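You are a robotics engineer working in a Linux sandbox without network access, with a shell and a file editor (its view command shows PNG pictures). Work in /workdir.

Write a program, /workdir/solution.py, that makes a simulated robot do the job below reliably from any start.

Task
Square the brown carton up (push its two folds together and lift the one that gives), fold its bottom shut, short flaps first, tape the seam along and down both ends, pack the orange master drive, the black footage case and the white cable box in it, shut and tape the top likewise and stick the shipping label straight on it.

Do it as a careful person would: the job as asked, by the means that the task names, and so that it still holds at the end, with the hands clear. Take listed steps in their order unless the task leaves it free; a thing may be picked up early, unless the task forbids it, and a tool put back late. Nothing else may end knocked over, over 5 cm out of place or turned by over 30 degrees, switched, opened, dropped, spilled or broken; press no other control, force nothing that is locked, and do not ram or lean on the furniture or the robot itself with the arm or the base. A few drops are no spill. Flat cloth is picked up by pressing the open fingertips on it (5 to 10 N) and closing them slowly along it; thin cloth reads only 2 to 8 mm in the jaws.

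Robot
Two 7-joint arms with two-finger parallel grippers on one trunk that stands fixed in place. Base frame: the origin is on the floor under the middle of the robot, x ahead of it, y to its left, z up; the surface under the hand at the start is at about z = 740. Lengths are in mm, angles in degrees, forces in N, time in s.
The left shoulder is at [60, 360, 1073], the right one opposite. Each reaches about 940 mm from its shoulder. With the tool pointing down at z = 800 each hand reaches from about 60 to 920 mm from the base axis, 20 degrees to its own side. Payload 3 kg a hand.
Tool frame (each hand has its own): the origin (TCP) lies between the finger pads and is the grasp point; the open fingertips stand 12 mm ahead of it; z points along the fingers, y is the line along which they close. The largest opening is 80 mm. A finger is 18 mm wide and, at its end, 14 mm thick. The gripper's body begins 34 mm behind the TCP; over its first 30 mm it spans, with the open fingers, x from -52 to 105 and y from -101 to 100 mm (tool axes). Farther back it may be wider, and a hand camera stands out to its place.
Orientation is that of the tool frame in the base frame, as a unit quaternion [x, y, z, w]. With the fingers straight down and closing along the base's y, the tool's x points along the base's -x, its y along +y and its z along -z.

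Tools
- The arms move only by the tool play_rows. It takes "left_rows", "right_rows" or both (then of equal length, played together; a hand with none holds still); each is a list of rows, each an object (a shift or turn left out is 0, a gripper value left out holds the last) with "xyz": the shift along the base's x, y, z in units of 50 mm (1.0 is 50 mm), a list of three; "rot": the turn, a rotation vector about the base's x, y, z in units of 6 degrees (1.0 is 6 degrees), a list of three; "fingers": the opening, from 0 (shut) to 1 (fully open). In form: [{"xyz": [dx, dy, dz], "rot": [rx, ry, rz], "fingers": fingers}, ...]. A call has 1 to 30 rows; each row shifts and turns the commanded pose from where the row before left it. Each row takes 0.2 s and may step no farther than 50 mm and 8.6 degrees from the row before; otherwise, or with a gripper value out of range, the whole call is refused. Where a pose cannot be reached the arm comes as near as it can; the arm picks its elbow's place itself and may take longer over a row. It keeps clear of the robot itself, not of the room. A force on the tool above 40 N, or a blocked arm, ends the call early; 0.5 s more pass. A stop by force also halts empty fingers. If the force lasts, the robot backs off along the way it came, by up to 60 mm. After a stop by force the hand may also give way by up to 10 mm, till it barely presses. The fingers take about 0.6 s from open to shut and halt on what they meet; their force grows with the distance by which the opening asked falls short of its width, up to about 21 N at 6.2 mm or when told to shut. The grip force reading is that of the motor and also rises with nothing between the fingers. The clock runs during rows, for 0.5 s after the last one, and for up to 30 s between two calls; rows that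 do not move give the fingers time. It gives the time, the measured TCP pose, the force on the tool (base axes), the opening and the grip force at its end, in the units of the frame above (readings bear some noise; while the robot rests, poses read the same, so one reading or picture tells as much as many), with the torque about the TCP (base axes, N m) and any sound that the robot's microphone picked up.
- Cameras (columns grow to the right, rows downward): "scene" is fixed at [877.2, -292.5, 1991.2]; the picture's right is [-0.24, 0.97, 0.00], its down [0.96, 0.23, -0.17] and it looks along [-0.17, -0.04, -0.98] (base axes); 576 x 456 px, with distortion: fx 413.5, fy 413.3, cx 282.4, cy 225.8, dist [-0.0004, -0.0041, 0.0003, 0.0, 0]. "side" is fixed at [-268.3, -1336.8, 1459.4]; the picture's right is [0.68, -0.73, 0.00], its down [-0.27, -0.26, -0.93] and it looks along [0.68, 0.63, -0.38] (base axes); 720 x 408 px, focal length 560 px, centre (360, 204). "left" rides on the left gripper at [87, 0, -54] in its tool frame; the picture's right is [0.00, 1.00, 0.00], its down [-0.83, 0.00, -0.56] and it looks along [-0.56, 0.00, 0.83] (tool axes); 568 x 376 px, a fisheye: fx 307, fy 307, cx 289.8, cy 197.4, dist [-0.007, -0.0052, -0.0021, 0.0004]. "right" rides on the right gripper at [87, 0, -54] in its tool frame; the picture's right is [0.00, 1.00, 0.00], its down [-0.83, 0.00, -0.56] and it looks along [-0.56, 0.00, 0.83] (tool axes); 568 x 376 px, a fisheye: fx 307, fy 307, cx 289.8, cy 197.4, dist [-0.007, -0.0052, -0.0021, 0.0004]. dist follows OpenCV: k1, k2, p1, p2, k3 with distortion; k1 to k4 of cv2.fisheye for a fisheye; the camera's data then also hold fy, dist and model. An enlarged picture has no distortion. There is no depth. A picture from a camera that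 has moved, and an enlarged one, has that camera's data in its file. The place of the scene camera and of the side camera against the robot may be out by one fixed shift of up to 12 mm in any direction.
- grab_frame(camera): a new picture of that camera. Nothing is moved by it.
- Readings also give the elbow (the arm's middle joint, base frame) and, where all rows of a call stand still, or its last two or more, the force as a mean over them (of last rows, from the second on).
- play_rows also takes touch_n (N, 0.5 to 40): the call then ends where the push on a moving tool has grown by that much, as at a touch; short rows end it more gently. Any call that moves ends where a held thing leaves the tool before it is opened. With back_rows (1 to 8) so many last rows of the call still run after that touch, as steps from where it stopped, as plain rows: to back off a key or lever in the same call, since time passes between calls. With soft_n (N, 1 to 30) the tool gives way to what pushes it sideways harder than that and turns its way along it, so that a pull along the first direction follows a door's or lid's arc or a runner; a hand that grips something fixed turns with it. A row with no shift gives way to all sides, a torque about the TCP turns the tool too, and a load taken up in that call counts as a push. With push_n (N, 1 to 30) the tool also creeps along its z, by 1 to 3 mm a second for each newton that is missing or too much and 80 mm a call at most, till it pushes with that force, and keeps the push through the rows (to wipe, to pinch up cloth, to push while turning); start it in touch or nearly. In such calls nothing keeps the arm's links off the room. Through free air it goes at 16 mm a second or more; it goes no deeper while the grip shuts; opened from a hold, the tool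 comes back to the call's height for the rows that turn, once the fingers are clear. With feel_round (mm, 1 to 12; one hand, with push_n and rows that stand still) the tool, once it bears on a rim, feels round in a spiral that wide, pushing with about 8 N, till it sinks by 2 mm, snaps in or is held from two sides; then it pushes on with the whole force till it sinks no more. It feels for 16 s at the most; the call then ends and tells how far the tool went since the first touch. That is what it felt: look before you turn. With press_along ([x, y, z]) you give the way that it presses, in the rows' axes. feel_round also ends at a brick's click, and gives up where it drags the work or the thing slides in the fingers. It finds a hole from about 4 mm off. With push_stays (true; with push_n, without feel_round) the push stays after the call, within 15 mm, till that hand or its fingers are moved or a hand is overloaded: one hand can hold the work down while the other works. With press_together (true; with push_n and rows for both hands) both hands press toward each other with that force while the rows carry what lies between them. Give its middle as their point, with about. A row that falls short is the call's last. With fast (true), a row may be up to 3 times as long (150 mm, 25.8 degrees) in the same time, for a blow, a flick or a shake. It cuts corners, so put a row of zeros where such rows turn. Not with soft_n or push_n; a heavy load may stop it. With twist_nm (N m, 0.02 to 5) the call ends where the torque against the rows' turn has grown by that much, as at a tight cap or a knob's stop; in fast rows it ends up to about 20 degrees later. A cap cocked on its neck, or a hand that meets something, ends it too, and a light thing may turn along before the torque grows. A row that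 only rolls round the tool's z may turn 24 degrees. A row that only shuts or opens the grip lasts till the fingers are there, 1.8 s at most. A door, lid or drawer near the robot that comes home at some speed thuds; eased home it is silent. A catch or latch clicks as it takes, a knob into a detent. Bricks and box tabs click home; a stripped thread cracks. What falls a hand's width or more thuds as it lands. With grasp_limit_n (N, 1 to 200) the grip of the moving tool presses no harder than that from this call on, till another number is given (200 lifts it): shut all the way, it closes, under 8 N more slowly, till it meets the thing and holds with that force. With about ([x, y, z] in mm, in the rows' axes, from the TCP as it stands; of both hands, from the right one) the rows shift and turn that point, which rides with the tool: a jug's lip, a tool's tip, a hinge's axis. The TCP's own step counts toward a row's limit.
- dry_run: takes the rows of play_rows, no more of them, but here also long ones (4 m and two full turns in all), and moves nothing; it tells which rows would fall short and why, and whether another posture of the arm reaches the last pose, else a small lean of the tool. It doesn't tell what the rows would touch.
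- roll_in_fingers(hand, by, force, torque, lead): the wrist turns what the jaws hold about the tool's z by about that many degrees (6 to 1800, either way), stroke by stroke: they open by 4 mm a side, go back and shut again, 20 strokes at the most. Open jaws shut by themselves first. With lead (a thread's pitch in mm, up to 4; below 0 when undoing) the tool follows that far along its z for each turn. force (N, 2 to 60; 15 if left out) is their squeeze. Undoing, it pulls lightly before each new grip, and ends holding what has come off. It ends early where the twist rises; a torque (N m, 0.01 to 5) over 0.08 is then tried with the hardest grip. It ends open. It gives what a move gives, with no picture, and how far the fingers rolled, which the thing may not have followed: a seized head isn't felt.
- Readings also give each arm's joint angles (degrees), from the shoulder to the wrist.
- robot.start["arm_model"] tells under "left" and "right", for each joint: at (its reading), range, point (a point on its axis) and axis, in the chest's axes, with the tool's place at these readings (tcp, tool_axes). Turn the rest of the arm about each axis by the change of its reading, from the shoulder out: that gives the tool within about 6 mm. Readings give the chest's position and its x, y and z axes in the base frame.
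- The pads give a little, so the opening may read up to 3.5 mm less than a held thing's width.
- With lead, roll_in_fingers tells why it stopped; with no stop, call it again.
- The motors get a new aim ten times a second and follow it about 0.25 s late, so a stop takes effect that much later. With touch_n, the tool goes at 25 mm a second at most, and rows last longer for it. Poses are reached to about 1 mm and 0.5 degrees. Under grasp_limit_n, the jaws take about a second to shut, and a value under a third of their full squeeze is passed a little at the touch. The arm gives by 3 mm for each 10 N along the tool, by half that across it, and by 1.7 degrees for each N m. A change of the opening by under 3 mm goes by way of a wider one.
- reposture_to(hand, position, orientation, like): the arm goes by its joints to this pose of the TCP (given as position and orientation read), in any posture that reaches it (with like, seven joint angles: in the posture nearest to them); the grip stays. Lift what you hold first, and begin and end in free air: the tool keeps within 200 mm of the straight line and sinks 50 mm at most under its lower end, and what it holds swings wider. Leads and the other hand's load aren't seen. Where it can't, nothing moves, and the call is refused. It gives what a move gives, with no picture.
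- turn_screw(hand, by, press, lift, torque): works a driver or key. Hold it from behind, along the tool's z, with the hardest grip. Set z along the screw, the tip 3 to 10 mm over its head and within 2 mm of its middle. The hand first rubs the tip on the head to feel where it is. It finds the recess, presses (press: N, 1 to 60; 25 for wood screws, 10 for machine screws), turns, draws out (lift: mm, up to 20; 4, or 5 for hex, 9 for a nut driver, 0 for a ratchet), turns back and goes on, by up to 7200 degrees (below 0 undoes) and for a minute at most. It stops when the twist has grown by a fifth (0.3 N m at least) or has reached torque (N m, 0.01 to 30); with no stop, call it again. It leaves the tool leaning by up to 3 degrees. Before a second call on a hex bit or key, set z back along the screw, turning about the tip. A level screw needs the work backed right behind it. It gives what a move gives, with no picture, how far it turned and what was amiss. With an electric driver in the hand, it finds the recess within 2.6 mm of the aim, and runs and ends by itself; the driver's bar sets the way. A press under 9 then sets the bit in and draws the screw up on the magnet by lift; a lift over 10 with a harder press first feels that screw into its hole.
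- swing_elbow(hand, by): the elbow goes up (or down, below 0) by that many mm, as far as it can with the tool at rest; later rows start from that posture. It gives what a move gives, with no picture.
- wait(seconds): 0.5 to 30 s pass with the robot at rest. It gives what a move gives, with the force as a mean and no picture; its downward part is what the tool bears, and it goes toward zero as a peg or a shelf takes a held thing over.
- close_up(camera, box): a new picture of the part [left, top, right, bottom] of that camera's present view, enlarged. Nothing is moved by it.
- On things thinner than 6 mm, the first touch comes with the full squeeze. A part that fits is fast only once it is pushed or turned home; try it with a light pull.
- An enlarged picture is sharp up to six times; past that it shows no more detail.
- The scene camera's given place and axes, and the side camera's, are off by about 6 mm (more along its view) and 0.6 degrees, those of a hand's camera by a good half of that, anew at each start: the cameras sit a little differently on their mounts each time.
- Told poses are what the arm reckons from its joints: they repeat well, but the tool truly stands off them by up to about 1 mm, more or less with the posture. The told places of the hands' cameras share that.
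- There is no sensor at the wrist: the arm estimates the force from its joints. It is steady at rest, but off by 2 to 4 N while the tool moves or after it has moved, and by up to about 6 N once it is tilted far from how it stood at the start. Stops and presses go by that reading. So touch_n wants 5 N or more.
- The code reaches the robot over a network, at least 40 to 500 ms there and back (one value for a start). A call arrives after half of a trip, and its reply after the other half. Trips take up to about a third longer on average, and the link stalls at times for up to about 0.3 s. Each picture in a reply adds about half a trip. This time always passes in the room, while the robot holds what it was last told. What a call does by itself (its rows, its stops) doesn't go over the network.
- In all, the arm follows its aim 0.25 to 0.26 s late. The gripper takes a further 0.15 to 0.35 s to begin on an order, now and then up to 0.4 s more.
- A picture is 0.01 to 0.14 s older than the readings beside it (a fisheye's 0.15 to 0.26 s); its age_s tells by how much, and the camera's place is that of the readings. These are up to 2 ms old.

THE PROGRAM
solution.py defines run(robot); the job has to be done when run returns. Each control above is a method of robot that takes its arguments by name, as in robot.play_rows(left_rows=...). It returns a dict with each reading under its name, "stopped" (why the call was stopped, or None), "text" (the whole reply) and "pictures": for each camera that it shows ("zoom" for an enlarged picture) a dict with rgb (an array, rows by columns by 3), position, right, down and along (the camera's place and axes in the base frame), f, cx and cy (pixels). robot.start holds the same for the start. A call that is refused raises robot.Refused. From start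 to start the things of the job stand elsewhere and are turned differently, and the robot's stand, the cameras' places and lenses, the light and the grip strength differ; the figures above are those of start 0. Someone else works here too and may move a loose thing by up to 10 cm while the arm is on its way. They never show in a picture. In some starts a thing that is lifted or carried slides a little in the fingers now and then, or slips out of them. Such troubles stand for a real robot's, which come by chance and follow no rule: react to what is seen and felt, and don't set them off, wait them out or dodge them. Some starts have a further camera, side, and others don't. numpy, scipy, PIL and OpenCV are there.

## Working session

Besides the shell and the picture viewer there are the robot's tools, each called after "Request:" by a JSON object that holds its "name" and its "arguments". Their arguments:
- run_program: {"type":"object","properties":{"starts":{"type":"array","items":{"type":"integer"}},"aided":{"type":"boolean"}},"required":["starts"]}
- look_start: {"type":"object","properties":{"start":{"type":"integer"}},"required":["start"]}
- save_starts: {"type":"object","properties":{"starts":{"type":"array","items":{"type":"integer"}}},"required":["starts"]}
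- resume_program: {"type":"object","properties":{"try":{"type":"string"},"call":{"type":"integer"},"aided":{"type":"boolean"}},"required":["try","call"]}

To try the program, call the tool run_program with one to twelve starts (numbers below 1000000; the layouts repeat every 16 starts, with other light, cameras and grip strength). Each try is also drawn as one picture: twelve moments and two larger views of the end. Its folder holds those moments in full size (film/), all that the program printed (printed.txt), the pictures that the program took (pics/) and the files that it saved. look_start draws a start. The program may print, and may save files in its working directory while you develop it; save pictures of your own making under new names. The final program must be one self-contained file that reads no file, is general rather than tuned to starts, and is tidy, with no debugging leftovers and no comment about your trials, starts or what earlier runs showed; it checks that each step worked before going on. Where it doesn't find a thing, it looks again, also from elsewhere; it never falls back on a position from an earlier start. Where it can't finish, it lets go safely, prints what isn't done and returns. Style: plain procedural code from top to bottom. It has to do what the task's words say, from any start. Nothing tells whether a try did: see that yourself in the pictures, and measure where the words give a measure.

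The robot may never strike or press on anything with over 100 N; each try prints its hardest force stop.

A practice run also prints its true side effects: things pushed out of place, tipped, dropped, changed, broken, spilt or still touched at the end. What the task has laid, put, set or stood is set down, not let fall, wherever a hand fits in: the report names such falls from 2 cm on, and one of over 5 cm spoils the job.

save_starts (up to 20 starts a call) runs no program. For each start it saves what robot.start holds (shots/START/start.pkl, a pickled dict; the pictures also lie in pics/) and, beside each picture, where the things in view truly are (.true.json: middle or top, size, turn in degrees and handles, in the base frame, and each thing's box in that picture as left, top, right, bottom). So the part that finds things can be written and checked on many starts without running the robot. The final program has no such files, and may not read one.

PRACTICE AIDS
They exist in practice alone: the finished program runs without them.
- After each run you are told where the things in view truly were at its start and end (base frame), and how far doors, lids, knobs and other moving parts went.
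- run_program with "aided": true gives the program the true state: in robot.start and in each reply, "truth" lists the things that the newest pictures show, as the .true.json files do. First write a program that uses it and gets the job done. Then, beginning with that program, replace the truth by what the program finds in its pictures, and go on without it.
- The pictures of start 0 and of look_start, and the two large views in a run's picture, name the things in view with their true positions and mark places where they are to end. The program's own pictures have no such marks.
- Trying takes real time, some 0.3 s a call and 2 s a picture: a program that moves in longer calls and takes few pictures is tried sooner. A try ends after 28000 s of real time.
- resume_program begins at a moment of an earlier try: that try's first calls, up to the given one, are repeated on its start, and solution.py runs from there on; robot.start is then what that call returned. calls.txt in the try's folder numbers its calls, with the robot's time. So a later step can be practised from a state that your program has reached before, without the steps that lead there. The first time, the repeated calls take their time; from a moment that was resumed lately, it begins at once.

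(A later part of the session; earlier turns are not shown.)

Request:
{"name": "run_program", "arguments": {"starts": [235,236,237,238,239,240,241,242,243,244,245,250], "aided": false}}

```text
start 235: the program ran to its end; ended at 1096 s after 484 calls; force stops 0; side effects: none; picture: runs/094_start235/film.png
truly, at the start (base frame, mm): brown carton middle [530.0, -219.0, 746.0], turned -90.0 degrees; orange master drive middle [420.0, 216.0, 751.0], turned -93.0 degrees; brown carton inside top [486.0, -219.0, 832.0], turned -90.0 degrees; black footage case middle [410.0, 25.0, 756.0], turned 140.0 degrees; white cable box middle [531.0, 87.0, 760.0], turned 120.0 degrees; shipping label middle [636.0, 5.0, 819.0], turned -90.0 degrees; label feeder middle [662.0, 5.0, 781.0], turned -90.0 degrees; brown carton back wall middle [530.0, -389.0, 756.0], turned to 178.0 degrees (shut 90.0, open 0.0); brown carton back bottom flap middle [436.0, -389.0, 756.0], turned to 0.0 degrees (shut 90.0, open 0.0); brown carton right bottom flap middle [439.0, -424.0, 749.0], turned to -0.0 degrees (shut 90.0, open 0.0); brown carton right wall middle [529.0, -425.0, 749.0], turned to 2.0 degrees (shut 90.0, open 0.0); green packing mat middle [545.0, -305.0, 742.0], turned -90.0 degrees; brown carton back top flap middle [623.0, -390.0, 756.0], turned to 0.0 degrees (shut 90.0, open 0.0); brown carton front bottom flap middle [436.0, -219.0, 746.0], turned to 0.0 degrees (shut 90.0, open 0.0); brown carton right top flap middle [619.0, -425.0, 749.0], turned to -0.0 degrees (shut 90.0, open 0.0); brown carton left bottom flap middle [441.0, -184.0, 753.0], turned to 0.0 degrees (shut 90.0, open 0.0)
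truly, at the end (base frame, mm): brown carton middle [593.0, -366.0, 796.0], turned -180.0 degrees; orange master drive middle [587.0, -292.0, 758.0], turned -179.0 degrees; brown carton inside top [593.0, -280.0, 752.0], turned -180.0 degrees; black footage case middle [588.0, -293.0, 781.0], turned -179.0 degrees; white cable box middle [586.0, -292.0, 809.0], turned -180.0 degrees; shipping label middle [592.0, -237.0, 849.0], turned -90.0 degrees
truly, parts that move: brown carton back wall turns from 90 (shut) to 0 (open) degrees: 178 at the start, 46.1 to 178 on the way, 92.2 at the end; brown carton back bottom flap turns from 90 (shut) to 0 (open) degrees: 0 at the start, 0 to 90.4 on the way, 90 at the end; brown carton right bottom flap turns from 90 (shut) to 0 (open) degrees: -0 at the start, -0 to 165 on the way, 89.7 at the end; brown carton right wall turns from 90 (shut) to 0 (open) degrees: 2 at the start, 2 to 133.9 on the way, 87.8 at the end; brown carton back top flap turns from 90 (shut) to 0 (open) degrees: 0 at the start, 0 to 90.4 on the way, 90.2 at the end; brown carton front bottom flap turns from 90 (shut) to 0 (open) degrees: 0 at the start, -0.2 to 90.4 on the way, 90 at the end; brown carton right top flap turns from 90 (shut) to 0 (open) degrees: -0 at the start, -0 to 165.7 on the way, 93.1 at the end; brown carton left bottom flap turns from 90 (shut) to 0 (open) degrees: 0 at the start, 0 to 164.3 on the way, 90.1 at the end
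Done: the carton is packed, taped and labelled.

start 236: the program ran to its end; ended at 1093 s after 488 calls; force stops 0; side effects: none; picture: runs/094_start236/film.png
truly, at the start (base frame, mm): brown carton middle [524.0, -184.0, 746.0], turned -89.0 degrees; orange master drive middle [402.0, 207.0, 755.0], turned 103.0 degrees; brown carton inside top [480.0, -184.0, 832.0], turned -89.0 degrees; black footage case middle [546.0, 74.0, 756.0], turned -176.0 degrees; white cable box middle [525.0, 248.0, 758.0], turned -147.0 degrees; shipping label middle [627.0, 42.0, 819.0], turned -89.0 degrees; label feeder middle [653.0, 43.0, 781.0], turned -89.0 degrees; green packing mat middle [540.0, -268.0, 742.0], turned -89.0 degrees; brown carton back wall middle [526.0, -354.0, 756.0], turned to 178.0 degrees (shut 90.0, open 0.0); brown carton back top flap middle [620.0, -353.0, 756.0], turned to 0.0 degrees (shut 90.0, open 0.0); brown carton front top flap middle [618.0, -183.0, 746.0], turned to 0.0 degrees (shut 90.0, open 0.0); brown carton left wall middle [524.0, -149.0, 753.0], turned to 2.0 degrees (shut 90.0, open 0.0); brown carton left top flap middle [614.0, -148.0, 753.0], turned to 0.0 degrees (shut 90.0, open 0.0); brown carton right wall middle [526.0, -389.0, 749.0], turned to 2.0 degrees (shut 90.0, open 0.0); brown carton right top flap middle [616.0, -388.0, 749.0], turned to -0.0 degrees (shut 90.0, open 0.0); brown carton back bottom flap middle [432.0, -355.0, 756.0], turned to 0.0 degrees (shut 90.0, open 0.0)
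truly, at the end (base frame, mm): brown carton middle [595.0, -367.0, 796.0], turned 180.0 degrees; orange master drive middle [595.0, -293.0, 758.0], turned 0.0 degrees; brown carton inside top [596.0, -280.0, 752.0], turned 180.0 degrees; black footage case middle [595.0, -293.0, 781.0], turned 180.0 degrees; white cable box middle [595.0, -294.0, 809.0], turned -180.0 degrees; shipping label middle [595.0, -239.0, 849.0], turned -90.0 degrees
truly, parts that move: brown carton back wall turns from 90 (shut) to 0 (open) degrees: 178 at the start, 46 to 178 on the way, 92.2 at the end; brown carton back top flap turns from 90 (shut) to 0 (open) degrees: 0 at the start, 0 to 90.3 on the way, 90.1 at the end; brown carton front top flap turns from 90 (shut) to 0 (open) degrees: 0 at the start, -0.2 to 90.4 on the way, 90.1 at the end; brown carton left wall turns from 90 (shut) to 0 (open) degrees: 2 at the start, 2 to 134 on the way, 87.8 at the end; brown carton left top flap turns from 90 (shut) to 0 (open) degrees: 0 at the start, 0 to 164.5 on the way, 91.1 at the end; brown carton right wall turns from 90 (shut) to 0 (open) degrees: 2 at the start, 2 to 134 on the way, 87.8 at the end; brown carton right top flap turns from 90 (shut) to 0 (open) degrees: -0 at the start, -0 to 162.3 on the way, 91.8 at the end; brown carton back bottom flap turns from 90 (shut) to 0 (open) degrees: 0 at the start, 0 to 90.3 on the way, 90 at the end
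Done: the carton is packed, taped and labelled.

start 237: the program ran to its end; ended at 1083 s after 505 calls; force stops 0; side effects: none; picture: runs/094_start237/film.png
truly, at the start (base frame, mm): brown carton middle [507.0, -236.0, 746.0], turned -9.0 degrees; orange master drive middle [400.0, 0.0, 755.0], turned -88.0 degrees; brown carton inside top [500.0, -280.0, 832.0], turned -9.0 degrees; black footage case middle [496.0, 297.0, 752.0], turned -4.0 degrees; white cable box middle [540.0, 184.0, 760.0], turned -118.0 degrees; shipping label middle [585.0, 40.0, 819.0], turned -90.0 degrees; brown carton front bottom flap middle [492.0, -329.0, 746.0], turned to 0.0 degrees (shut 90.0, open 0.0); brown carton left bottom flap middle [458.0, -320.0, 753.0], turned to 0.0 degrees (shut 90.0, open 0.0); brown carton back bottom flap middle [660.0, -355.0, 756.0], turned to 0.0 degrees (shut 90.0, open 0.0); label feeder middle [611.0, 40.0, 781.0], turned -90.0 degrees; green packing mat middle [495.0, -270.0, 742.0], turned -90.0 degrees; brown carton left wall middle [472.0, -231.0, 753.0], turned to 2.0 degrees (shut 90.0, open 0.0); brown carton back wall middle [674.0, -262.0, 756.0], turned to 178.0 degrees (shut 90.0, open 0.0); brown carton right bottom flap middle [695.0, -357.0, 749.0], turned to -0.0 degrees (shut 90.0, open 0.0); brown carton left top flap middle [486.0, -142.0, 753.0], turned to 0.0 degrees (shut 90.0, open 0.0); brown carton front top flap middle [521.0, -143.0, 746.0], turned to 0.0 degrees (shut 90.0, open 0.0)
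truly, at the end (base frame, mm): brown carton middle [553.0, -366.0, 796.0], turned 180.0 degrees; orange master drive middle [551.0, -291.0, 758.0], turned 179.0 degrees; brown carton inside top [553.0, -279.0, 752.0], turned 180.0 degrees; black footage case middle [550.0, -293.0, 781.0], turned 0.0 degrees; white cable box middle [551.0, -291.0, 809.0], turned -180.0 degrees; shipping label middle [553.0, -238.0, 849.0], turned -91.0 degrees
truly, parts that move: brown carton front bottom flap turns from 90 (shut) to 0 (open) degrees: 0 at the start, -0.2 to 90.4 on the way, 90 at the end; brown carton left bottom flap turns from 90 (shut) to 0 (open) degrees: 0 at the start, 0 to 162.9 on the way, 89.7 at the end; brown carton back bottom flap turns from 90 (shut) to 0 (open) degrees: 0 at the start, 0 to 90.3 on the way, 90 at the end; brown carton left wall turns from 90 (shut) to 0 (open) degrees: 2 at the start, 2 to 133 on the way, 87.8 at the end; brown carton back wall turns from 90 (shut) to 0 (open) degrees: 178 at the start, 47 to 178 on the way, 92.2 at the end; brown carton right bottom flap turns from 90 (shut) to 0 (open) degrees: -0 at the start, -0.1 to 161.5 on the way, 89.7 at the end; brown carton left top flap turns from 90 (shut) to 0 (open) degrees: 0 at the start, 0 to 160.8 on the way, 92.3 at the end; brown carton front top flap turns from 90 (shut) to 0 (open) degrees: 0 at the start, -0.4 to 90.4 on the way, 90.2 at the end
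Done: the carton is packed, taped and labelled.

start 238: the program ran to its end; ended at 1105 s after 484 calls; force stops 0; side effects: none; picture: runs/094_start238/film.png
truly, at the start (base frame, mm): brown carton middle [523.0, -182.0, 746.0], turned -91.0 degrees; orange master drive middle [608.0, 162.0, 755.0], turned -114.0 degrees; brown carton inside top [478.0, -182.0, 832.0], turned -91.0 degrees; black footage case middle [418.0, 64.0, 756.0], turned -26.0 degrees; white cable box middle [459.0, 221.0, 760.0], turned -166.0 degrees; shipping label middle [631.0, 41.0, 819.0], turned -91.0 degrees; brown carton back top flap middle [614.0, -354.0, 756.0], turned to 0.0 degrees (shut 90.0, open 0.0); brown carton back wall middle [520.0, -352.0, 756.0], turned to 178.0 degrees (shut 90.0, open 0.0); green packing mat middle [536.0, -268.0, 742.0], turned -91.0 degrees; brown carton right wall middle [520.0, -388.0, 749.0], turned to 2.0 degrees (shut 90.0, open 0.0); brown carton front top flap middle [616.0, -184.0, 746.0], turned to 0.0 degrees (shut 90.0, open 0.0); brown carton left top flap middle [613.0, -149.0, 753.0], turned to 0.0 degrees (shut 90.0, open 0.0); brown carton left wall middle [523.0, -147.0, 753.0], turned to 2.0 degrees (shut 90.0, open 0.0); brown carton back bottom flap middle [426.0, -351.0, 756.0], turned to 0.0 degrees (shut 90.0, open 0.0); brown carton right bottom flap middle [430.0, -386.0, 749.0], turned to -0.0 degrees (shut 90.0, open 0.0); brown carton front bottom flap middle [429.0, -181.0, 746.0], turned to 0.0 degrees (shut 90.0, open 0.0)
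truly, at the end (base frame, mm): brown carton middle [592.0, -366.0, 796.0], turned 180.0 degrees; orange master drive middle [590.0, -294.0, 758.0], turned -180.0 degrees; brown carton inside top [592.0, -280.0, 752.0], turned 180.0 degrees; black footage case middle [588.0, -294.0, 781.0], turned -1.0 degrees; white cable box middle [588.0, -293.0, 809.0], turned -180.0 degrees; shipping label middle [590.0, -238.0, 849.0], turned -90.0 degrees
truly, parts that move: brown carton back top flap turns from 90 (shut) to 0 (open) degrees: 0 at the start, 0 to 90.3 on the way, 90 at the end; brown carton back wall turns from 90 (shut) to 0 (open) degrees: 178 at the start, 46.9 to 178 on the way, 92.2 at the end; brown carton right wall turns from 90 (shut) to 0 (open) degrees: 2 at the start, 2 to 133.1 on the way, 87.8 at the end; brown carton front top flap turns from 90 (shut) to 0 (open) degrees: 0 at the start, -0.5 to 90.4 on the way, 90.1 at the end; brown carton left top flap turns from 90 (shut) to 0 (open) degrees: 0 at the start, 0 to 163.5 on the way, 91.7 at the end; brown carton left wall turns from 90 (shut) to 0 (open) degrees: 2 at the start, 2 to 133.1 on the way, 87.8 at the end; brown carton back bottom flap turns from 90 (shut) to 0 (open) degrees: 0 at the start, 0 to 90.3 on the way, 90 at the end; brown carton right bottom flap turns from 90 (shut) to 0 (open) degrees: -0 at the start, -0 to 163.7 on the way, 89.7 at the end
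Done: the carton is packed, taped and labelled.

start 239: the program ran to its end; ended at 977 s after 462 calls; force stops 0; side effects: none; picture: runs/094_start239/film.png
truly, at the start (base frame, mm): brown carton middle [580.0, -135.0, 746.0], turned -90.0 degrees; orange master drive middle [473.0, 257.0, 755.0], turned 100.0 degrees; brown carton inside top [535.0, -135.0, 832.0], turned -90.0 degrees; black footage case middle [466.0, 38.0, 756.0], turned -88.0 degrees; white cable box middle [635.0, 266.0, 760.0], turned -126.0 degrees; shipping label middle [685.0, 90.0, 819.0], turned -90.0 degrees; brown carton back wall middle [580.0, -305.0, 756.0], turned to 178.0 degrees (shut 90.0, open 0.0); brown carton right wall middle [580.0, -340.0, 749.0], turned to 2.0 degrees (shut 90.0, open 0.0); brown carton back top flap middle [674.0, -305.0, 756.0], turned to 0.0 degrees (shut 90.0, open 0.0); brown carton back bottom flap middle [486.0, -305.0, 756.0], turned to 0.0 degrees (shut 90.0, open 0.0); brown carton right bottom flap middle [490.0, -340.0, 749.0], turned to -0.0 degrees (shut 90.0, open 0.0); green packing mat middle [595.0, -220.0, 742.0], turned -90.0 degrees; red tape gun middle [604.0, -566.0, 773.0], turned 10.0 degrees; brown carton front top flap middle [674.0, -135.0, 746.0], turned to 0.0 degrees (shut 90.0, open 0.0); brown carton left wall middle [580.0, -100.0, 753.0], turned to 2.0 degrees (shut 90.0, open 0.0); brown carton front bottom flap middle [486.0, -135.0, 746.0], turned to 0.0 degrees (shut 90.0, open 0.0)
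truly, at the end (base frame, mm): brown carton middle [595.0, -365.0, 796.0], turned -158.0 degrees; orange master drive middle [566.0, -297.0, 758.0], turned 22.0 degrees; brown carton inside top [563.0, -285.0, 752.0], turned -158.0 degrees; black footage case middle [565.0, -297.0, 781.0], turned -158.0 degrees; white cable box middle [563.0, -297.0, 809.0], turned -158.0 degrees; shipping label middle [544.0, -245.0, 849.0], turned -68.0 degrees
truly, parts that move: brown carton back wall turns from 90 (shut) to 0 (open) degrees: 178 at the start, 47.8 to 178 on the way, 92.2 at the end; brown carton right wall turns from 90 (shut) to 0 (open) degrees: 2 at the start, 2 to 132.2 on the way, 87.8 at the end; brown carton back top flap turns from 90 (shut) to 0 (open) degrees: 0 at the start, 0 to 90.3 on the way, 90.1 at the end; brown carton back bottom flap turns from 90 (shut) to 0 (open) degrees: 0 at the start, 0 to 90.3 on the way, 90 at the end; brown carton right bottom flap turns from 90 (shut) to 0 (open) degrees: -0 at the start, -0 to 162.6 on the way, 89.7 at the end; brown carton front top flap turns from 90 (shut) to 0 (open) degrees: 0 at the start, -0.4 to 90.4 on the way, 90.2 at the end; brown carton left wall turns from 90 (shut) to 0 (open) degrees: 2 at the start, 2 to 132.2 on the way, 87.8 at the end; brown carton front bottom flap turns from 90 (shut) to 0 (open) degrees: 0 at the start, -0.3 to 90.4 on the way, 90 at the end
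Done: the carton is packed, taped and labelled.

start 240: the program ran to its end; ended at 1148 s after 520 calls; force stops 0; side effects: none; picture: runs/094_start240/film.png
truly, at the start (base frame, mm): brown carton middle [622.0, -117.0, 746.0], turned -90.0 degrees; orange master drive middle [541.0, 68.0, 755.0], turned -88.0 degrees; brown carton inside top [577.0, -117.0, 832.0], turned -90.0 degrees; black footage case middle [659.0, 233.0, 756.0], turned -94.0 degrees; white cable box middle [515.0, 262.0, 760.0], turned 152.0 degrees; shipping label middle [726.0, 109.0, 819.0], turned -90.0 degrees; brown carton back wall middle [622.0, -287.0, 756.0], turned to 178.0 degrees (shut 90.0, open 0.0); brown carton right wall middle [622.0, -322.0, 749.0], turned to 2.0 degrees (shut 90.0, open 0.0); brown carton back bottom flap middle [528.0, -287.0, 756.0], turned to 0.0 degrees (shut 90.0, open 0.0); brown carton right bottom flap middle [532.0, -322.0, 749.0], turned to -0.0 degrees (shut 90.0, open 0.0); brown carton back top flap middle [716.0, -286.0, 756.0], turned to 0.0 degrees (shut 90.0, open 0.0); brown carton right top flap middle [712.0, -321.0, 749.0], turned to -0.0 degrees (shut 90.0, open 0.0); green packing mat middle [637.0, -202.0, 742.0], turned -90.0 degrees; brown carton front bottom flap middle [528.0, -117.0, 746.0], turned to 0.0 degrees (shut 90.0, open 0.0); brown carton left wall middle [622.0, -82.0, 753.0], turned to 2.0 degrees (shut 90.0, open 0.0); brown carton front top flap middle [715.0, -116.0, 746.0], turned to 0.0 degrees (shut 90.0, open 0.0)
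truly, at the end (base frame, mm): brown carton middle [616.0, -352.0, 796.0], turned -165.0 degrees; orange master drive middle [595.0, -280.0, 758.0], turned -165.0 degrees; brown carton inside top [593.0, -268.0, 752.0], turned -165.0 degrees; black footage case middle [595.0, -281.0, 781.0], turned -165.0 degrees; white cable box middle [595.0, -281.0, 809.0], turned -165.0 degrees; shipping label middle [581.0, -228.0, 849.0], turned -75.0 degrees
truly, parts that move: brown carton back wall turns from 90 (shut) to 0 (open) degrees: 178 at the start, 47.3 to 178 on the way, 92.2 at the end; brown carton right wall turns from 90 (shut) to 0 (open) degrees: 2 at the start, 2 to 132.7 on the way, 87.8 at the end; brown carton back bottom flap turns from 90 (shut) to 0 (open) degrees: 0 at the start, 0 to 90.3 on the way, 90 at the end; brown carton right bottom flap turns from 90 (shut) to 0 (open) degrees: -0 at the start, -0 to 163.1 on the way, 89.7 at the end; brown carton back top flap turns from 90 (shut) to 0 (open) degrees: 0 at the start, 0 to 90.3 on the way, 90.1 at the end; brown carton right top flap turns from 90 (shut) to 0 (open) degrees: -0 at the start, -0 to 161.6 on the way, 92.1 at the end; brown carton front bottom flap turns from 90 (shut) to 0 (open) degrees: 0 at the start, 0 to 90.3 on the way, 90 at the end; brown carton left wall turns from 90 (shut) to 0 (open) degrees: 2 at the start, 2 to 132.7 on the way, 87.8 at the end
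An attempt to square the carton up failed: stopped in row 7 (left hand): the force on the tool changed by as much as was asked; the commanded pose now lies on the row's line, as far along as the tool got
Done: the carton is packed, taped and labelled.

start 241: the program ran to its end; ended at 1195 s after 538 calls; force stops 0; side effects: none; picture: runs/094_start241/film.png
truly, at the start (base frame, mm): brown carton middle [495.0, -250.0, 746.0], turned -14.0 degrees; orange master drive middle [476.0, -9.0, 755.0], turned -83.0 degrees; brown carton inside top [485.0, -293.0, 832.0], turned -14.0 degrees; black footage case middle [528.0, 154.0, 756.0], turned -98.0 degrees; white cable box middle [438.0, 287.0, 756.0], turned 83.0 degrees; shipping label middle [585.0, 40.0, 819.0], turned -90.0 degrees; label feeder middle [611.0, 40.0, 781.0], turned -90.0 degrees; brown carton back bottom flap middle [638.0, -382.0, 756.0], turned to 0.0 degrees (shut 90.0, open 0.0); brown carton back wall middle [660.0, -291.0, 756.0], turned to 178.0 degrees (shut 90.0, open 0.0); brown carton front bottom flap middle [473.0, -341.0, 746.0], turned to 0.0 degrees (shut 90.0, open 0.0); green packing mat middle [495.0, -270.0, 742.0], turned -90.0 degrees; brown carton left bottom flap middle [440.0, -329.0, 753.0], turned to 0.0 degrees (shut 90.0, open 0.0); brown carton right bottom flap middle [673.0, -387.0, 749.0], turned to -0.0 degrees (shut 90.0, open 0.0); brown carton left wall middle [461.0, -242.0, 753.0], turned to 2.0 degrees (shut 90.0, open 0.0); brown carton back top flap middle [683.0, -200.0, 756.0], turned to 0.0 degrees (shut 90.0, open 0.0); brown carton front top flap middle [518.0, -159.0, 746.0], turned to 0.0 degrees (shut 90.0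, open 0.0)
truly, at the end (base frame, mm): brown carton middle [555.0, -366.0, 796.0], turned 180.0 degrees; orange master drive middle [555.0, -291.0, 758.0], turned 180.0 degrees; brown carton inside top [555.0, -279.0, 752.0], turned 180.0 degrees; black footage case middle [554.0, -291.0, 781.0], turned 180.0 degrees; white cable box middle [556.0, -292.0, 809.0], turned 0.0 degrees; shipping label middle [552.0, -238.0, 849.0], turned -90.0 degrees
truly, parts that move: brown carton back bottom flap turns from 90 (shut) to 0 (open) degrees: 0 at the start, 0 to 90.4 on the way, 90 at the end; brown carton back wall turns from 90 (shut) to 0 (open) degrees: 178 at the start, 46.8 to 178 on the way, 92.2 at the end; brown carton front bottom flap turns from 90 (shut) to 0 (open) degrees: 0 at the start, -0.4 to 90.4 on the way, 90 at the end; brown carton left bottom flap turns from 90 (shut) to 0 (open) degrees: 0 at the start, 0 to 163.7 on the way, 89.7 at the end; brown carton right bottom flap turns from 90 (shut) to 0 (open) degrees: -0 at the start, -0.1 to 163.6 on the way, 89.7 at the end; brown carton left wall turns from 90 (shut) to 0 (open) degrees: 2 at the start, 2 to 133.2 on the way, 87.8 at the end; brown carton back top flap turns from 90 (shut) to 0 (open) degrees: 0 at the start, 0 to 90.3 on the way, 90.2 at the end; brown carton front top flap turns from 90 (shut) to 0 (open) degrees: 0 at the start, -0.7 to 90.4 on the way, 90.1 at the end
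An attempt to tape the bottom failed: the right hand has lost its load
Done: the carton is packed, taped and labelled.

start 242: the program ran to its end; ended at 955 s after 452 calls; force stops 0; side effects: none; picture: runs/094_start242/film.png
truly, at the start (base frame, mm): brown carton middle [580.0, -185.0, 746.0], turned -90.0 degrees; orange master drive middle [479.0, 10.0, 755.0], turned -115.0 degrees; brown carton inside top [535.0, -185.0, 832.0], turned -90.0 degrees; black footage case middle [448.0, 135.0, 756.0], turned 100.0 degrees; white cable box middle [568.0, 217.0, 759.0], turned 79.0 degrees; shipping label middle [685.0, 40.0, 819.0], turned -90.0 degrees; brown carton front bottom flap middle [486.0, -185.0, 746.0], turned to 0.0 degrees (shut 90.0, open 0.0); brown carton left bottom flap middle [490.0, -150.0, 753.0], turned to 0.0 degrees (shut 90.0, open 0.0); brown carton back bottom flap middle [486.0, -355.0, 756.0], turned to 0.0 degrees (shut 90.0, open 0.0); brown carton left wall middle [580.0, -150.0, 753.0], turned to 2.0 degrees (shut 90.0, open 0.0); green packing mat middle [595.0, -270.0, 742.0], turned -90.0 degrees; brown carton back wall middle [580.0, -355.0, 756.0], turned to 178.0 degrees (shut 90.0, open 0.0); brown carton right bottom flap middle [490.0, -390.0, 749.0], turned to -0.0 degrees (shut 90.0, open 0.0); brown carton right wall middle [580.0, -390.0, 749.0], turned to 2.0 degrees (shut 90.0, open 0.0); brown carton front top flap middle [674.0, -185.0, 746.0], turned to 0.0 degrees (shut 90.0, open 0.0); brown carton left top flap middle [670.0, -150.0, 753.0], turned to 0.0 degrees (shut 90.0, open 0.0)
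truly, at the end (base frame, mm): brown carton middle [597.0, -364.0, 796.0], turned -158.0 degrees; orange master drive middle [569.0, -295.0, 758.0], turned -158.0 degrees; brown carton inside top [565.0, -284.0, 752.0], turned -158.0 degrees; black footage case middle [568.0, -294.0, 781.0], turned 22.0 degrees; white cable box middle [569.0, -296.0, 809.0], turned 22.0 degrees; shipping label middle [547.0, -244.0, 849.0], turned -68.0 degrees
truly, parts that move: brown carton front bottom flap turns from 90 (shut) to 0 (open) degrees: 0 at the start, -0.3 to 90.3 on the way, 90 at the end; brown carton left bottom flap turns from 90 (shut) to 0 (open) degrees: 0 at the start, 0 to 163.2 on the way, 89.7 at the end; brown carton back bottom flap turns from 90 (shut) to 0 (open) degrees: 0 at the start, 0 to 90.3 on the way, 90 at the end; brown carton left wall turns from 90 (shut) to 0 (open) degrees: 2 at the start, 2 to 132.6 on the way, 87.8 at the end; brown carton back wall turns from 90 (shut) to 0 (open) degrees: 178 at the start, 47.4 to 178 on the way, 92.2 at the end; brown carton right bottom flap turns from 90 (shut) to 0 (open) degrees: -0 at the start, -0 to 162.3 on the way, 89.7 at the end; brown carton right wall turns from 90 (shut) to 0 (open) degrees: 2 at the start, 2 to 132.6 on the way, 87.8 at the end; brown carton front top flap turns from 90 (shut) to 0 (open) degrees: 0 at the start, -0.5 to 90.3 on the way, 90.1 at the end
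Done: the carton is packed, taped and labelled.

start 243: the program ran to its end; ended at 669 s after 337 calls; force stops 0; side effects: none; picture: runs/094_start243/film.png
truly, at the start (base frame, mm): brown carton middle [492.0, -159.0, 746.0], turned -11.0 degrees; orange master drive middle [450.0, 100.0, 755.0], turned -88.0 degrees; brown carton inside top [484.0, -203.0, 832.0], turned -11.0 degrees; black footage case middle [576.0, 404.0, 752.0], turned 28.0 degrees; white cable box middle [407.0, 177.0, 760.0], turned -81.0 degrees; shipping label middle [635.0, 140.0, 819.0], turned -90.0 degrees; brown carton front bottom flap middle [475.0, -251.0, 746.0], turned to 0.0 degrees (shut 90.0, open 0.0); brown carton left bottom flap middle [441.0, -241.0, 753.0], turned to 0.0 degrees (shut 90.0, open 0.0); green packing mat middle [545.0, -170.0, 742.0], turned -90.0 degrees; brown carton left wall middle [458.0, -152.0, 753.0], turned to 2.0 degrees (shut 90.0, open 0.0); brown carton back bottom flap middle [642.0, -283.0, 756.0], turned to 0.0 degrees (shut 90.0, open 0.0); label feeder middle [661.0, 140.0, 781.0], turned -90.0 degrees; brown carton back wall middle [659.0, -190.0, 756.0], turned to 178.0 degrees (shut 90.0, open 0.0); brown carton left top flap middle [474.0, -64.0, 753.0], turned to 0.0 degrees (shut 90.0, open 0.0); brown carton front top flap middle [510.0, -67.0, 746.0], turned to 0.0 degrees (shut 90.0, open 0.0); brown carton right bottom flap middle [677.0, -285.0, 749.0], turned to -0.0 degrees (shut 90.0, open 0.0)
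truly, at the end (base frame, mm): brown carton middle [623.0, -272.0, 796.0], turned -163.0 degrees; orange master drive middle [450.0, 100.0, 755.0], turned -88.0 degrees; brown carton inside top [598.0, -189.0, 752.0], turned -163.0 degrees; black footage case middle [576.0, 404.0, 752.0], turned 28.0 degrees; white cable box middle [407.0, 177.0, 760.0], turned -81.0 degrees; shipping label middle [635.0, 140.0, 819.0], turned -90.0 degrees
truly, parts that move: brown carton front bottom flap turns from 90 (shut) to 0 (open) degrees: 0 at the start, 0 to 90.3 on the way, 90.2 at the end; brown carton left bottom flap turns from 90 (shut) to 0 (open) degrees: 0 at the start, 0 to 162.5 on the way, 89.9 at the end; brown carton left wall turns from 90 (shut) to 0 (open) degrees: 2 at the start, 2 to 133.8 on the way, 87.8 at the end; brown carton back bottom flap turns from 90 (shut) to 0 (open) degrees: 0 at the start, 0 to 90.3 on the way, 90.1 at the end; brown carton back wall turns from 90 (shut) to 0 (open) degrees: 178 at the start, 46.2 to 178 on the way, 92.2 at the end; brown carton left top flap turns from 90 (shut) to 0 (open) degrees: 0 at the start, 0 to 0.3 on the way, 0.2 at the end; brown carton front top flap turns from 90 (shut) to 0 (open) degrees: 0 at the start, 0 to 1.1 on the way, 1 at the end; brown carton right bottom flap turns from 90 (shut) to 0 (open) degrees: -0 at the start, -0.1 to 163.7 on the way, 89.9 at the end
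An attempt to pack the orange master drive failed: there is no room for the orange master drive
An attempt to pack the orange master drive failed: there is no room for the orange master drive
An attempt to pack the orange master drive failed: there is no room for the orange master drive
An attempt to pack the orange master drive failed: there is no room for the orange master drive
An attempt to pack the orange master drive failed: there is no room for the orange master drive
An attempt to pack the orange master drive failed: there is no room for the orange master drive
An attempt to pack the orange master drive failed: there is no room for the orange master drive
An attempt to pack the orange master drive failed: there is no room for the orange master drive
Not done: pack the orange master drive; pack the black footage case; pack the white cable box; fold the top shut; tape the top; stick the label on

start 244: the program ran to its end; ended at 1284 s after 571 calls; force stops 0; side effects: none; picture: runs/094_start244/film.png
truly, at the start (base frame, mm): brown carton middle [656.0, -181.0, 746.0], turned -90.0 degrees; orange master drive middle [583.0, 24.0, 755.0], turned 96.0 degrees; brown carton inside top [611.0, -181.0, 832.0], turned -90.0 degrees; black footage case middle [567.0, 122.0, 756.0], turned -46.0 degrees; white cable box middle [644.0, 313.0, 758.0], turned 171.0 degrees; shipping label middle [785.0, 90.0, 819.0], turned -90.0 degrees; brown carton back bottom flap middle [562.0, -351.0, 756.0], turned to 0.0 degrees (shut 90.0, open 0.0); brown carton front bottom flap middle [562.0, -181.0, 746.0], turned to 0.0 degrees (shut 90.0, open 0.0); brown carton left bottom flap middle [566.0, -146.0, 753.0], turned to 0.0 degrees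 (shut 90.0, open 0.0); brown carton right bottom flap middle [565.0, -386.0, 749.0], turned to -0.0 degrees (shut 90.0, open 0.0); brown carton back wall middle [655.0, -351.0, 756.0], turned to 178.0 degrees (shut 90.0, open 0.0); brown carton left wall middle [656.0, -146.0, 753.0], turned to 2.0 degrees (shut 90.0, open 0.0); green packing mat middle [695.0, -220.0, 742.0], turned -90.0 degrees; label feeder middle [811.0, 90.0, 781.0], turned -90.0 degrees; brown carton back top flap middle [749.0, -351.0, 756.0], turned to 0.0 degrees (shut 90.0, open 0.0); brown carton front top flap middle [750.0, -181.0, 746.0], turned to 0.0 degrees (shut 90.0, open 0.0)
truly, at the end (base frame, mm): brown carton middle [636.0, -343.0, 796.0], turned -168.0 degrees; orange master drive middle [620.0, -271.0, 758.0], turned 12.0 degrees; brown carton inside top [618.0, -258.0, 752.0], turned -168.0 degrees; black footage case middle [620.0, -270.0, 781.0], turned 12.0 degrees; white cable box middle [620.0, -270.0, 809.0], turned -168.0 degrees; shipping label middle [607.0, -216.0, 849.0], turned -78.0 degrees
truly, parts that move: brown carton back bottom flap turns from 90 (shut) to 0 (open) degrees: 0 at the start, 0 to 90.3 on the way, 90 at the end; brown carton front bottom flap turns from 90 (shut) to 0 (open) degrees: 0 at the start, -0.4 to 90.3 on the way, 90 at the end; brown carton left bottom flap turns from 90 (shut) to 0 (open) degrees: 0 at the start, 0 to 161.5 on the way, 89.7 at the end; brown carton right bottom flap turns from 90 (shut) to 0 (open) degrees: -0 at the start, -0 to 161.2 on the way, 89.7 at the end; brown carton back wall turns from 90 (shut) to 0 (open) degrees: 178 at the start, 47.5 to 178 on the way, 92.2 at the end; brown carton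 left wall turns from 90 (shut) to 0 (open) degrees: 2 at the start, 2 to 132.5 on the way, 87.8 at the end; brown carton back top flap turns from 90 (shut) to 0 (open) degrees: 0 at the start, -0.1 to 90.3 on the way, 90.1 at the end; brown carton front top flap turns from 90 (shut) to 0 (open) degrees: 0 at the start, -0.4 to 90.3 on the way, 90.1 at the end
An attempt to tape the top failed: the tape does not run along the seam and down both ends
Done: the carton is packed, taped and labelled.

start 245: the program ran to its end; ended at 1097 s after 473 calls; force stops 0; side effects: none; picture: runs/094_start245/film.png
truly, at the start (base frame, mm): brown carton middle [530.0, -135.0, 746.0], turned -90.0 degrees; orange master drive middle [577.0, 264.0, 755.0], turned 50.0 degrees; brown carton inside top [485.0, -135.0, 832.0], turned -90.0 degrees; black footage case middle [445.0, 135.0, 756.0], turned -93.0 degrees; white cable box middle [432.0, 239.0, 760.0], turned -86.0 degrees; shipping label middle [635.0, 90.0, 819.0], turned -90.0 degrees; brown carton back wall middle [530.0, -305.0, 756.0], turned to 178.0 degrees (shut 90.0, open 0.0); green packing mat middle [545.0, -220.0, 742.0], turned -90.0 degrees; brown carton back top flap middle [624.0, -305.0, 756.0], turned to 0.0 degrees (shut 90.0, open 0.0); brown carton right wall middle [530.0, -340.0, 749.0], turned to 2.0 degrees (shut 90.0, open 0.0); brown carton back bottom flap middle [436.0, -305.0, 756.0], turned to 0.0 degrees (shut 90.0, open 0.0); brown carton right top flap middle [620.0, -340.0, 749.0], turned to -0.0 degrees (shut 90.0, open 0.0); brown carton left wall middle [530.0, -100.0, 753.0], turned to 2.0 degrees (shut 90.0, open 0.0); brown carton right bottom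 flap middle [440.0, -340.0, 749.0], turned to -0.0 degrees (shut 90.0, open 0.0); brown carton front top flap middle [624.0, -135.0, 746.0], turned to 0.0 degrees (shut 90.0, open 0.0); brown carton front bottom flap middle [436.0, -135.0, 746.0], turned to 0.0 degrees (shut 90.0, open 0.0)
truly, at the end (base frame, mm): brown carton middle [594.0, -367.0, 796.0], turned -180.0 degrees; orange master drive middle [593.0, -292.0, 758.0], turned 1.0 degrees; brown carton inside top [594.0, -280.0, 752.0], turned -180.0 degrees; black footage case middle [593.0, -292.0, 781.0], turned 180.0 degrees; white cable box middle [595.0, -292.0, 809.0], turned -179.0 degrees; shipping label middle [593.0, -238.0, 849.0], turned -89.0 degrees
truly, parts that move: brown carton back wall turns from 90 (shut) to 0 (open) degrees: 178 at the start, 47.9 to 178 on the way, 92.2 at the end; brown carton back top flap turns from 90 (shut) to 0 (open) degrees: 0 at the start, -0.3 to 90.3 on the way, 90.2 at the end; brown carton right wall turns from 90 (shut) to 0 (open) degrees: 2 at the start, 2 to 132.1 on the way, 87.8 at the end; brown carton back bottom flap turns from 90 (shut) to 0 (open) degrees: 0 at the start, 0 to 90.3 on the way, 90 at the end; brown carton right top flap turns from 90 (shut) to 0 (open) degrees: -0 at the start, -0 to 162 on the way, 91.5 at the end; brown carton left wall turns from 90 (shut) to 0 (open) degrees: 2 at the start, 2 to 132.1 on the way, 87.8 at the end; brown carton right bottom flap turns from 90 (shut) to 0 (open) degrees: -0 at the start, -0 to 163.1 on the way, 89.7 at the end; brown carton front top flap turns from 90 (shut) to 0 (open) degrees: 0 at the start, -0.2 to 90.3 on the way, 90.1 at the end
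Done: the carton is packed, taped and labelled.

start 250: the program ran to its end; ended at 1068 s after 495 calls; force stops 0; side effects: none; picture: runs/094_start250/film.png
truly, at the start (base frame, mm): brown carton middle [573.0, -72.0, 746.0], turned -90.0 degrees; orange master drive middle [648.0, 309.0, 755.0], turned -77.0 degrees; brown carton inside top [529.0, -72.0, 832.0], turned -90.0 degrees; black footage case middle [522.0, 104.0, 756.0], turned -113.0 degrees; white cable box middle [448.0, 305.0, 760.0], turned -24.0 degrees; shipping label middle [680.0, 152.0, 819.0], turned -90.0 degrees; brown carton left wall middle [573.0, -37.0, 753.0], turned to 2.0 degrees (shut 90.0, open 0.0); green packing mat middle [588.0, -157.0, 742.0], turned -90.0 degrees; brown carton front bottom flap middle [479.0, -71.0, 746.0], turned to 0.0 degrees (shut 90.0, open 0.0); brown carton left bottom flap middle [483.0, -36.0, 753.0], turned to 0.0 degrees (shut 90.0, open 0.0); brown carton back wall middle [572.0, -242.0, 756.0], turned to 178.0 degrees (shut 90.0, open 0.0); brown carton back bottom flap middle [478.0, -241.0, 756.0], turned to 0.0 degrees (shut 90.0, open 0.0); brown carton front top flap middle [667.0, -73.0, 746.0], turned to 0.0 degrees (shut 90.0, open 0.0); brown carton left top flap middle [663.0, -37.0, 753.0], turned to 0.0 degrees (shut 90.0, open 0.0); brown carton right wall middle [572.0, -277.0, 749.0], turned to 2.0 degrees (shut 90.0, open 0.0); brown carton right bottom flap middle [482.0, -276.0, 749.0], turned to -0.0 degrees (shut 90.0, open 0.0)
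truly, at the end (base frame, mm): brown carton middle [586.0, -366.0, 796.0], turned -159.0 degrees; orange master drive middle [557.0, -298.0, 758.0], turned -158.0 degrees; brown carton inside top [555.0, -285.0, 752.0], turned -159.0 degrees; black footage case middle [557.0, -297.0, 781.0], turned -159.0 degrees; white cable box middle [557.0, -299.0, 809.0], turned 21.0 degrees; shipping label middle [535.0, -248.0, 849.0], turned -68.0 degrees
truly, parts that move: brown carton left wall turns from 90 (shut) to 0 (open) degrees: 2 at the start, 2 to 132.8 on the way, 87.8 at the end; brown carton front bottom flap turns from 90 (shut) to 0 (open) degrees: 0 at the start, -0.1 to 90.3 on the way, 90 at the end; brown carton left bottom flap turns from 90 (shut) to 0 (open) degrees: 0 at the start, 0 to 163.7 on the way, 89.7 at the end; brown carton back wall turns from 90 (shut) to 0 (open) degrees: 178 at the start, 47.2 to 178 on the way, 92.2 at the end; brown carton back bottom flap turns from 90 (shut) to 0 (open) degrees: 0 at the start, 0 to 90.3 on the way, 90 at the end; brown carton front top flap turns from 90 (shut) to 0 (open) degrees: 0 at the start, -0.6 to 90.3 on the way, 90.1 at the end; brown carton left top flap turns from 90 (shut) to 0 (open) degrees: 0 at the start, 0 to 162.4 on the way, 90.2 at the end; brown carton right wall turns from 90 (shut) to 0 (open) degrees: 2 at the start, 2 to 132.8 on the way, 87.8 at the end
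Done: the carton is packed, taped and labelled.
```

```bash
cd /workdir; ls runs/094_start243/pics | grep png | tail -12; python3 tools/mont.py /workdir/pics/m.png 3 x0.9 $(ls runs/094_start243/pics/*.png | tail -6); grep -n "def tone" -A22 src/c_vision.py; grep -n "def find_patches" -A36 src/c_vision.py; grep -n "def as_view" -A14 src/c_vision.py; ls tools
```

```text
346_scene.png
347_zoom.png
348_zoom.png
349_zoom.png
350_zoom.png
351_zoom.png
359_scene.png
360_zoom.png
361_zoom.png
362_zoom.png
363_zoom.png
364_zoom.png
26:def tone(view, kind):
27-    """How saturated, warm, green and so on each pixel is. Ratios make contrasts independent of the light."""
28-    if kind == 'saturated':
29-        r, _, b = np.moveaxis(cv2.GaussianBlur(view['rgb'].astype(np.float32), (0, 0), 2), -1, 0)
30-        return (r - b) / (r + b + 2)
31-    r, g, b = np.moveaxis(np.log(view['rgb'].astype(np.float32) + 12), -1, 0)
32-    return {'warm': r - b, 'green': g - r, 'red': r - g, 'crimson': r - 2 * g + b, 'yellow': g - b,
33-            'bright': (r + b) / 2, 'white': np.minimum(r, b), 'dark': -g, 'black': np.minimum(r, b) - 2 * np.maximum(r, g)}[kind]
34-
35-
36-def sample(view, kind, points):
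37-    """The picture's tone at points of the base frame."""
38-    return map_coordinates(tone(view, kind), project(view, points).T[::-1], order=1, mode='nearest').T
39-
40-
41-def region(view, corners):
42-    """Which pixels lie inside the corners' outline."""
43-    hull = cv2.convexHull(np.round(project(view, corners)).astype(np.int32))
44-    return cv2.fillConvexPoly(np.zeros(view['rgb'].shape[:2], np.uint8), hull, 1) > 0
45-
46-
47-def rectify(view, image, centre, rows, columns, reach, grain):
48-    """The image redrawn on a square of a plane, grain mm a pixel; NaN where the picture does not show it."""
70:def find_patches(view, kind, patches, centre, reach, yaws=range(-90, 90, 6), allowed=None, grain=3):
71-    """Spot and contrast of the best match for level rectangles (u, v, length, width) that stand out on all sides."""
72-    image = tone(view, kind)
73-    margin = np.abs(patches).max() + 5 * grain
74-    best = (None, -np.inf)
75-    for yaw in yaws:
76-        flat, points = rectify(view, image, centre, rot(Z, yaw) @ X, rot(Z, yaw) @ Y, reach + margin, grain)
77-        inner, outer = np.nan_to_num(flat, nan=image.min()), np.nan_to_num(flat, nan=np.median(image))
78-        contrasts = []
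79-        for patch in np.array(patches) / grain:
80-            half = np.round(patch[2:] / 2).astype(int)
81-            for step, size in (((1, 0), (2 * half[1] - 1, 3)), ((0, 1), (3, 2 * half[0] - 1))):
82-                bands = cv2.blur(inner, size), cv2.blur(outer, size)
83-                for sign in (-1, 1):
84-                    inside, outside = (np.roll(band, -np.round(patch[:2] + sign * (half + gap) * step).astype(int), (0, 1))
85-                                       for band, gap in zip(bands, (-2, 3)))
86-                    contrasts.append(inside - outside)
87-        response = np.sort(np.reshape(contrasts, (-1, 4, *flat.shape)), 1)[:, :2].mean(1).min(0)
88-        response[np.linalg.norm(points - centre, axis=-1) > reach] = -9
89-        if allowed:
90-            response[~allowed(points)] = -9
91-        index = np.unravel_index(response.argmax(), response.shape)
92-        if response[index] > best[1]:
93-            best = (vec(*points[index][:2], yaw), float(response[index]))
94-    return best
95-
96-
97-def outline(view, corners):
98-    """Points along the edges of the corners' outline in the picture, with each edge's outward normal and length."""
99-    pixels = project(view, corners)
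100-    hull = pixels[cv2.convexHull(pixels.astype(np.float32), returnPoints=False)[:, 0]]
101-    edges = np.roll(hull, -1, 0) - hull
102-    lengths = np.linalg.norm(edges, axis=1) + 1e-9
103-    points = hull[:, None] + edges[:, None] * np.linspace(0.06, 0.94, 24)[:, None]
104-    return points, edges[:, ::-1] * (1, -1) / lengths[:, None], lengths
105-
106-
19:def as_view(picture, correction=np.zeros(6)):
20-    """A picture with its camera's place and axes, shifted and turned by the correction."""
21-    axes = np.column_stack([picture['right'], picture['down'], picture['along']])
22-    turn = Rotation.from_rotvec(correction[3:], degrees=True).as_matrix()
23-    return dict(picture, position=picture['position'] + correction[:3], axes=turn @ axes)
24-
25-
26-def tone(view, kind):
27-    """How saturated, warm, green and so on each pixel is. Ratios make contrasts independent of the light."""
28-    if kind == 'saturated':
29-        r, _, b = np.moveaxis(cv2.GaussianBlur(view['rgb'].astype(np.float32), (0, 0), 2), -1, 0)
30-        return (r - b) / (r + b + 2)
31-    r, g, b = np.moveaxis(np.log(view['rgb'].astype(np.float32) + 12), -1, 0)
32-    return {'warm': r - b, 'green': g - r, 'red': r - g, 'crimson': r - 2 * g + b, 'yellow': g - b,
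33-            'bright': (r + b) / 2, 'white': np.minimum(r, b), 'dark': -g, 'black': np.minimum(r, b) - 2 * np.maximum(r, g)}[kind]
bias.py
cam.py
cams.py
caps.py
drops.py
ed.py
endpics.py
ends.py
faces.py
guns.py
inside.py
itemfit.py
items.py
kin.py
last.sh
layouts.py
log.sh
mock.py
mont.py
new.sh
pairs.py
pics.py
plan_plot.py
refit.py
rivals.py
seams.py
slips.py
spots.py
spots2.py
spots3.py
sum.sh
unused.py
v1.py
v2.py
wrist.py
```

View /workdir/pics/m.png

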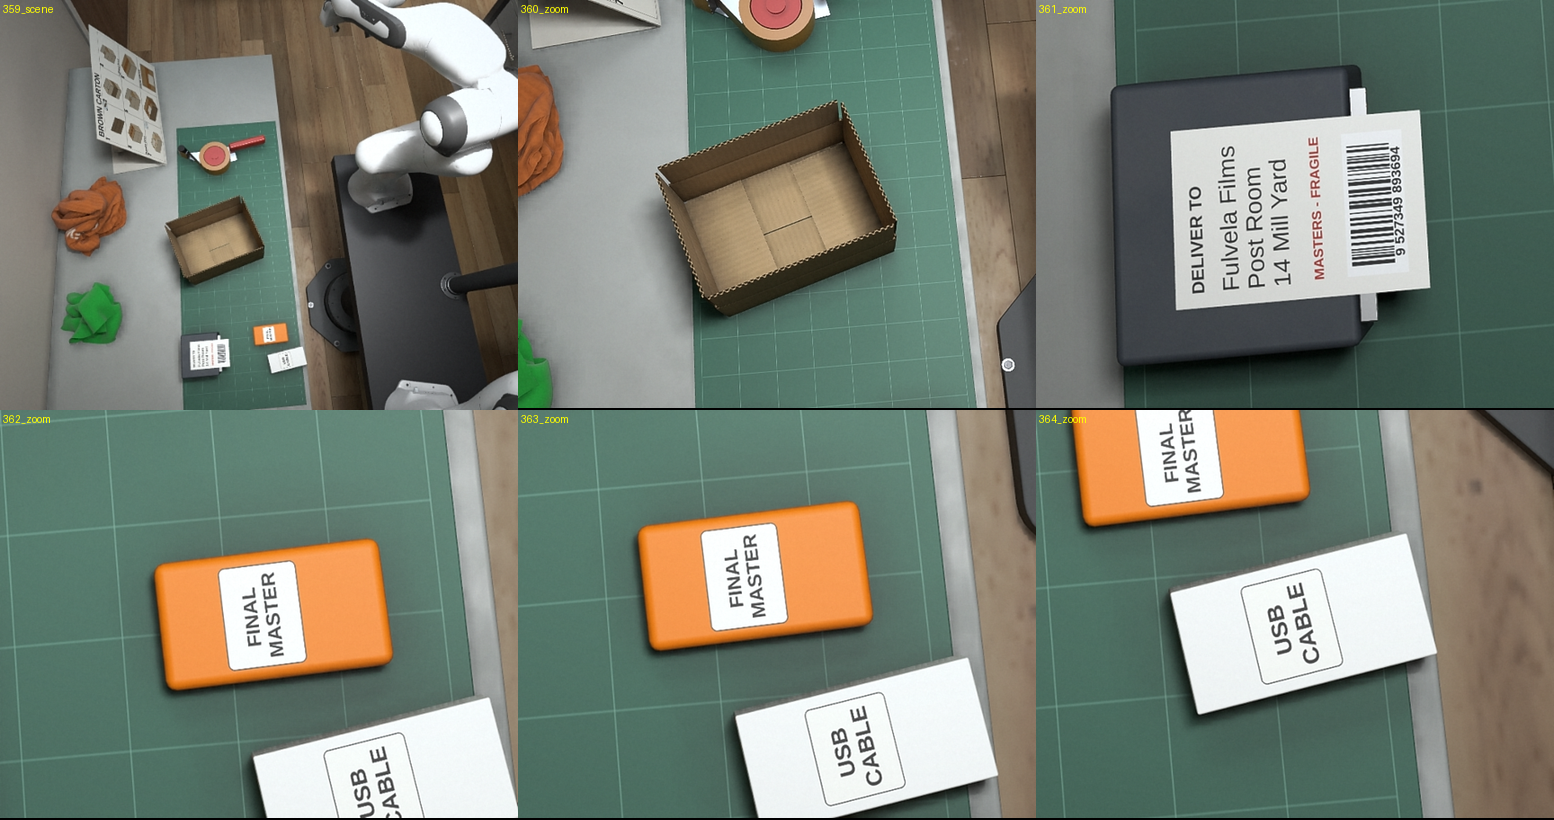

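```bash
cd /workdir && nproc; cat tools/items.py | head -30; cat runs/094_start243/pics/359_scene.json | head -c 600; ls shots | wc -l; grep -l "LOOK AGAIN" runs/0[5-9]*/log.txt | head -20; grep -h "LOOK AGAIN" runs/0[5-9]*/log.txt | sort | uniq -c; grep -n "def fit_outline" -A22 src/c_vision.py
```

```text
2
"""items.py K runs...: true against best false contrast of an item's search, on the pictures kept in the runs' states"""
import sys; args=sys.argv[1:]
exec(open('/workdir/tools/pics.py').read())
name=list(ITEMS)[int(args[0])]; _on=on_table; ALL=[]
for run in args[1:]:
    out=[]
    for n in (2,6+int(args[0])):
        if not os.path.exists(f'/workdir/runs/{run}/state{n}.pkl'): continue
        load_state(run,n); state['lifted']=set()
        if state.get('overview','scene')!='scene': continue
        v=state['seen']['carton' if n>2 else 'tape gun'][0]; n==2 and state['seen'].pop('carton'); last=state['items'][name]
        if run=='066_start152' and name[0]=='b': last=vec(429,150,87)
        if run=='065_start146' and name[0]=='w': on_table=_on; last=search_item(name,v,at(state['mat'],(0,330,MAT)),480)[0]; print(last)
        on_table=_on; _,c=search_item(name,v,at(last,MAT*Z),25)
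        on_table=lambda p:_on(p)&(np.linalg.norm(p[...,:2]-last[:2],axis=-1)>70)
        s,f=search_item(name,v,at(state['mat'],(0,330,MAT)),480); out.append(f'{c*100:.0f}/{f*100:.0f}'+('!' if c<1.8*f else ''))
        if c<1.8*f: cv2.imwrite(f'/tmp/false_{args[0]}_{run[-3:]}_{n}.png',np.hstack([cv2.resize(cv2.getRectSubPix(np.ascontiguousarray(v['rgb'][...,::-1]),(56,56),tuple(map(float,project(v,at(q,(MAT+22)*Z))))),(140,140),interpolation=cv2.INTER_CUBIC) for q in (last,s)]))
    if '!' in ''.join(out): print(run[-3:],*out,end=' | ',flush=True)
    ALL+=[tuple(map(int,o.strip('!').split('/'))) for o in out]
print('least true',sorted(a for a,b in ALL)[:6],'most false',sorted(b for a,b in ALL)[-6:])
{"position": [495.0, 78.7, 2056.8], "right": [-0.9969, 0.0791, 0.0], "down": [0.0755, 0.9518, -0.2974], "along": [-0.0235, -0.2964, -0.9548], "f": 438.3, "cx": 282.4, "cy": 225.8, "fy": 438.1, "dist": [-0.0004, -0.0041, 0.0003, 0.0, 0], "model": "radial", "age_s": 0.08}96
runs/050_start31/log.txt
runs/052_start31/log.txt
runs/054_start31/log.txt
runs/065_start139/log.txt
runs/065_start146/log.txt
runs/066_start149/log.txt
runs/070_start154/log.txt
      1    LOOK AGAIN black footage case
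     46    LOOK AGAIN tape gun
125:def fit_outline(view, kind, shape, guesses, blurs=(8, 4, 1.5), creases=False):
126-    """Moves the spot, and the shape's own further values, until the shape's outlines lie on edges of the picture.
127-
128-    Gives the values and the mean contrast along the outlines.
129-    """
130-    image, guesses = tone(view, kind), np.atleast_2d(guesses).astype(float)
131-    values = guesses[0]
132-    corners = shape(*values[3:])[0]
133-    per_mm = view['f'] / np.linalg.norm(at(values, corners.mean(0)) - view['position'])
134-    units = np.ones(len(values))
135-    units[2:] = np.degrees(2 / np.ptp(corners[:, :2], axis=0).max())
136-
137-    def misfit(trial, blurred, offset):
138-        return -outline_contrast(view, blurred, [at(trial, part) for part in shape(*trial[3:])], offset, creases)
139-
140-    for blur in blurs:
141-        blurred = cv2.GaussianBlur(image, (0, 0), 0.7 * blur * per_mm)
142-        offset = max(blur * per_mm, 1)
143-        values = min(guesses, key=lambda guess: misfit(guess, blurred, offset))
144-        simplex = np.vstack([values, values + np.diag(units) * blur])
145-        result = minimize(misfit, values, (blurred, offset), 'Nelder-Mead',
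146-                          options={'initial_simplex': simplex, 'xatol': 0.05, 'fatol': 1e-4})
147-        guesses = [result.x]
```

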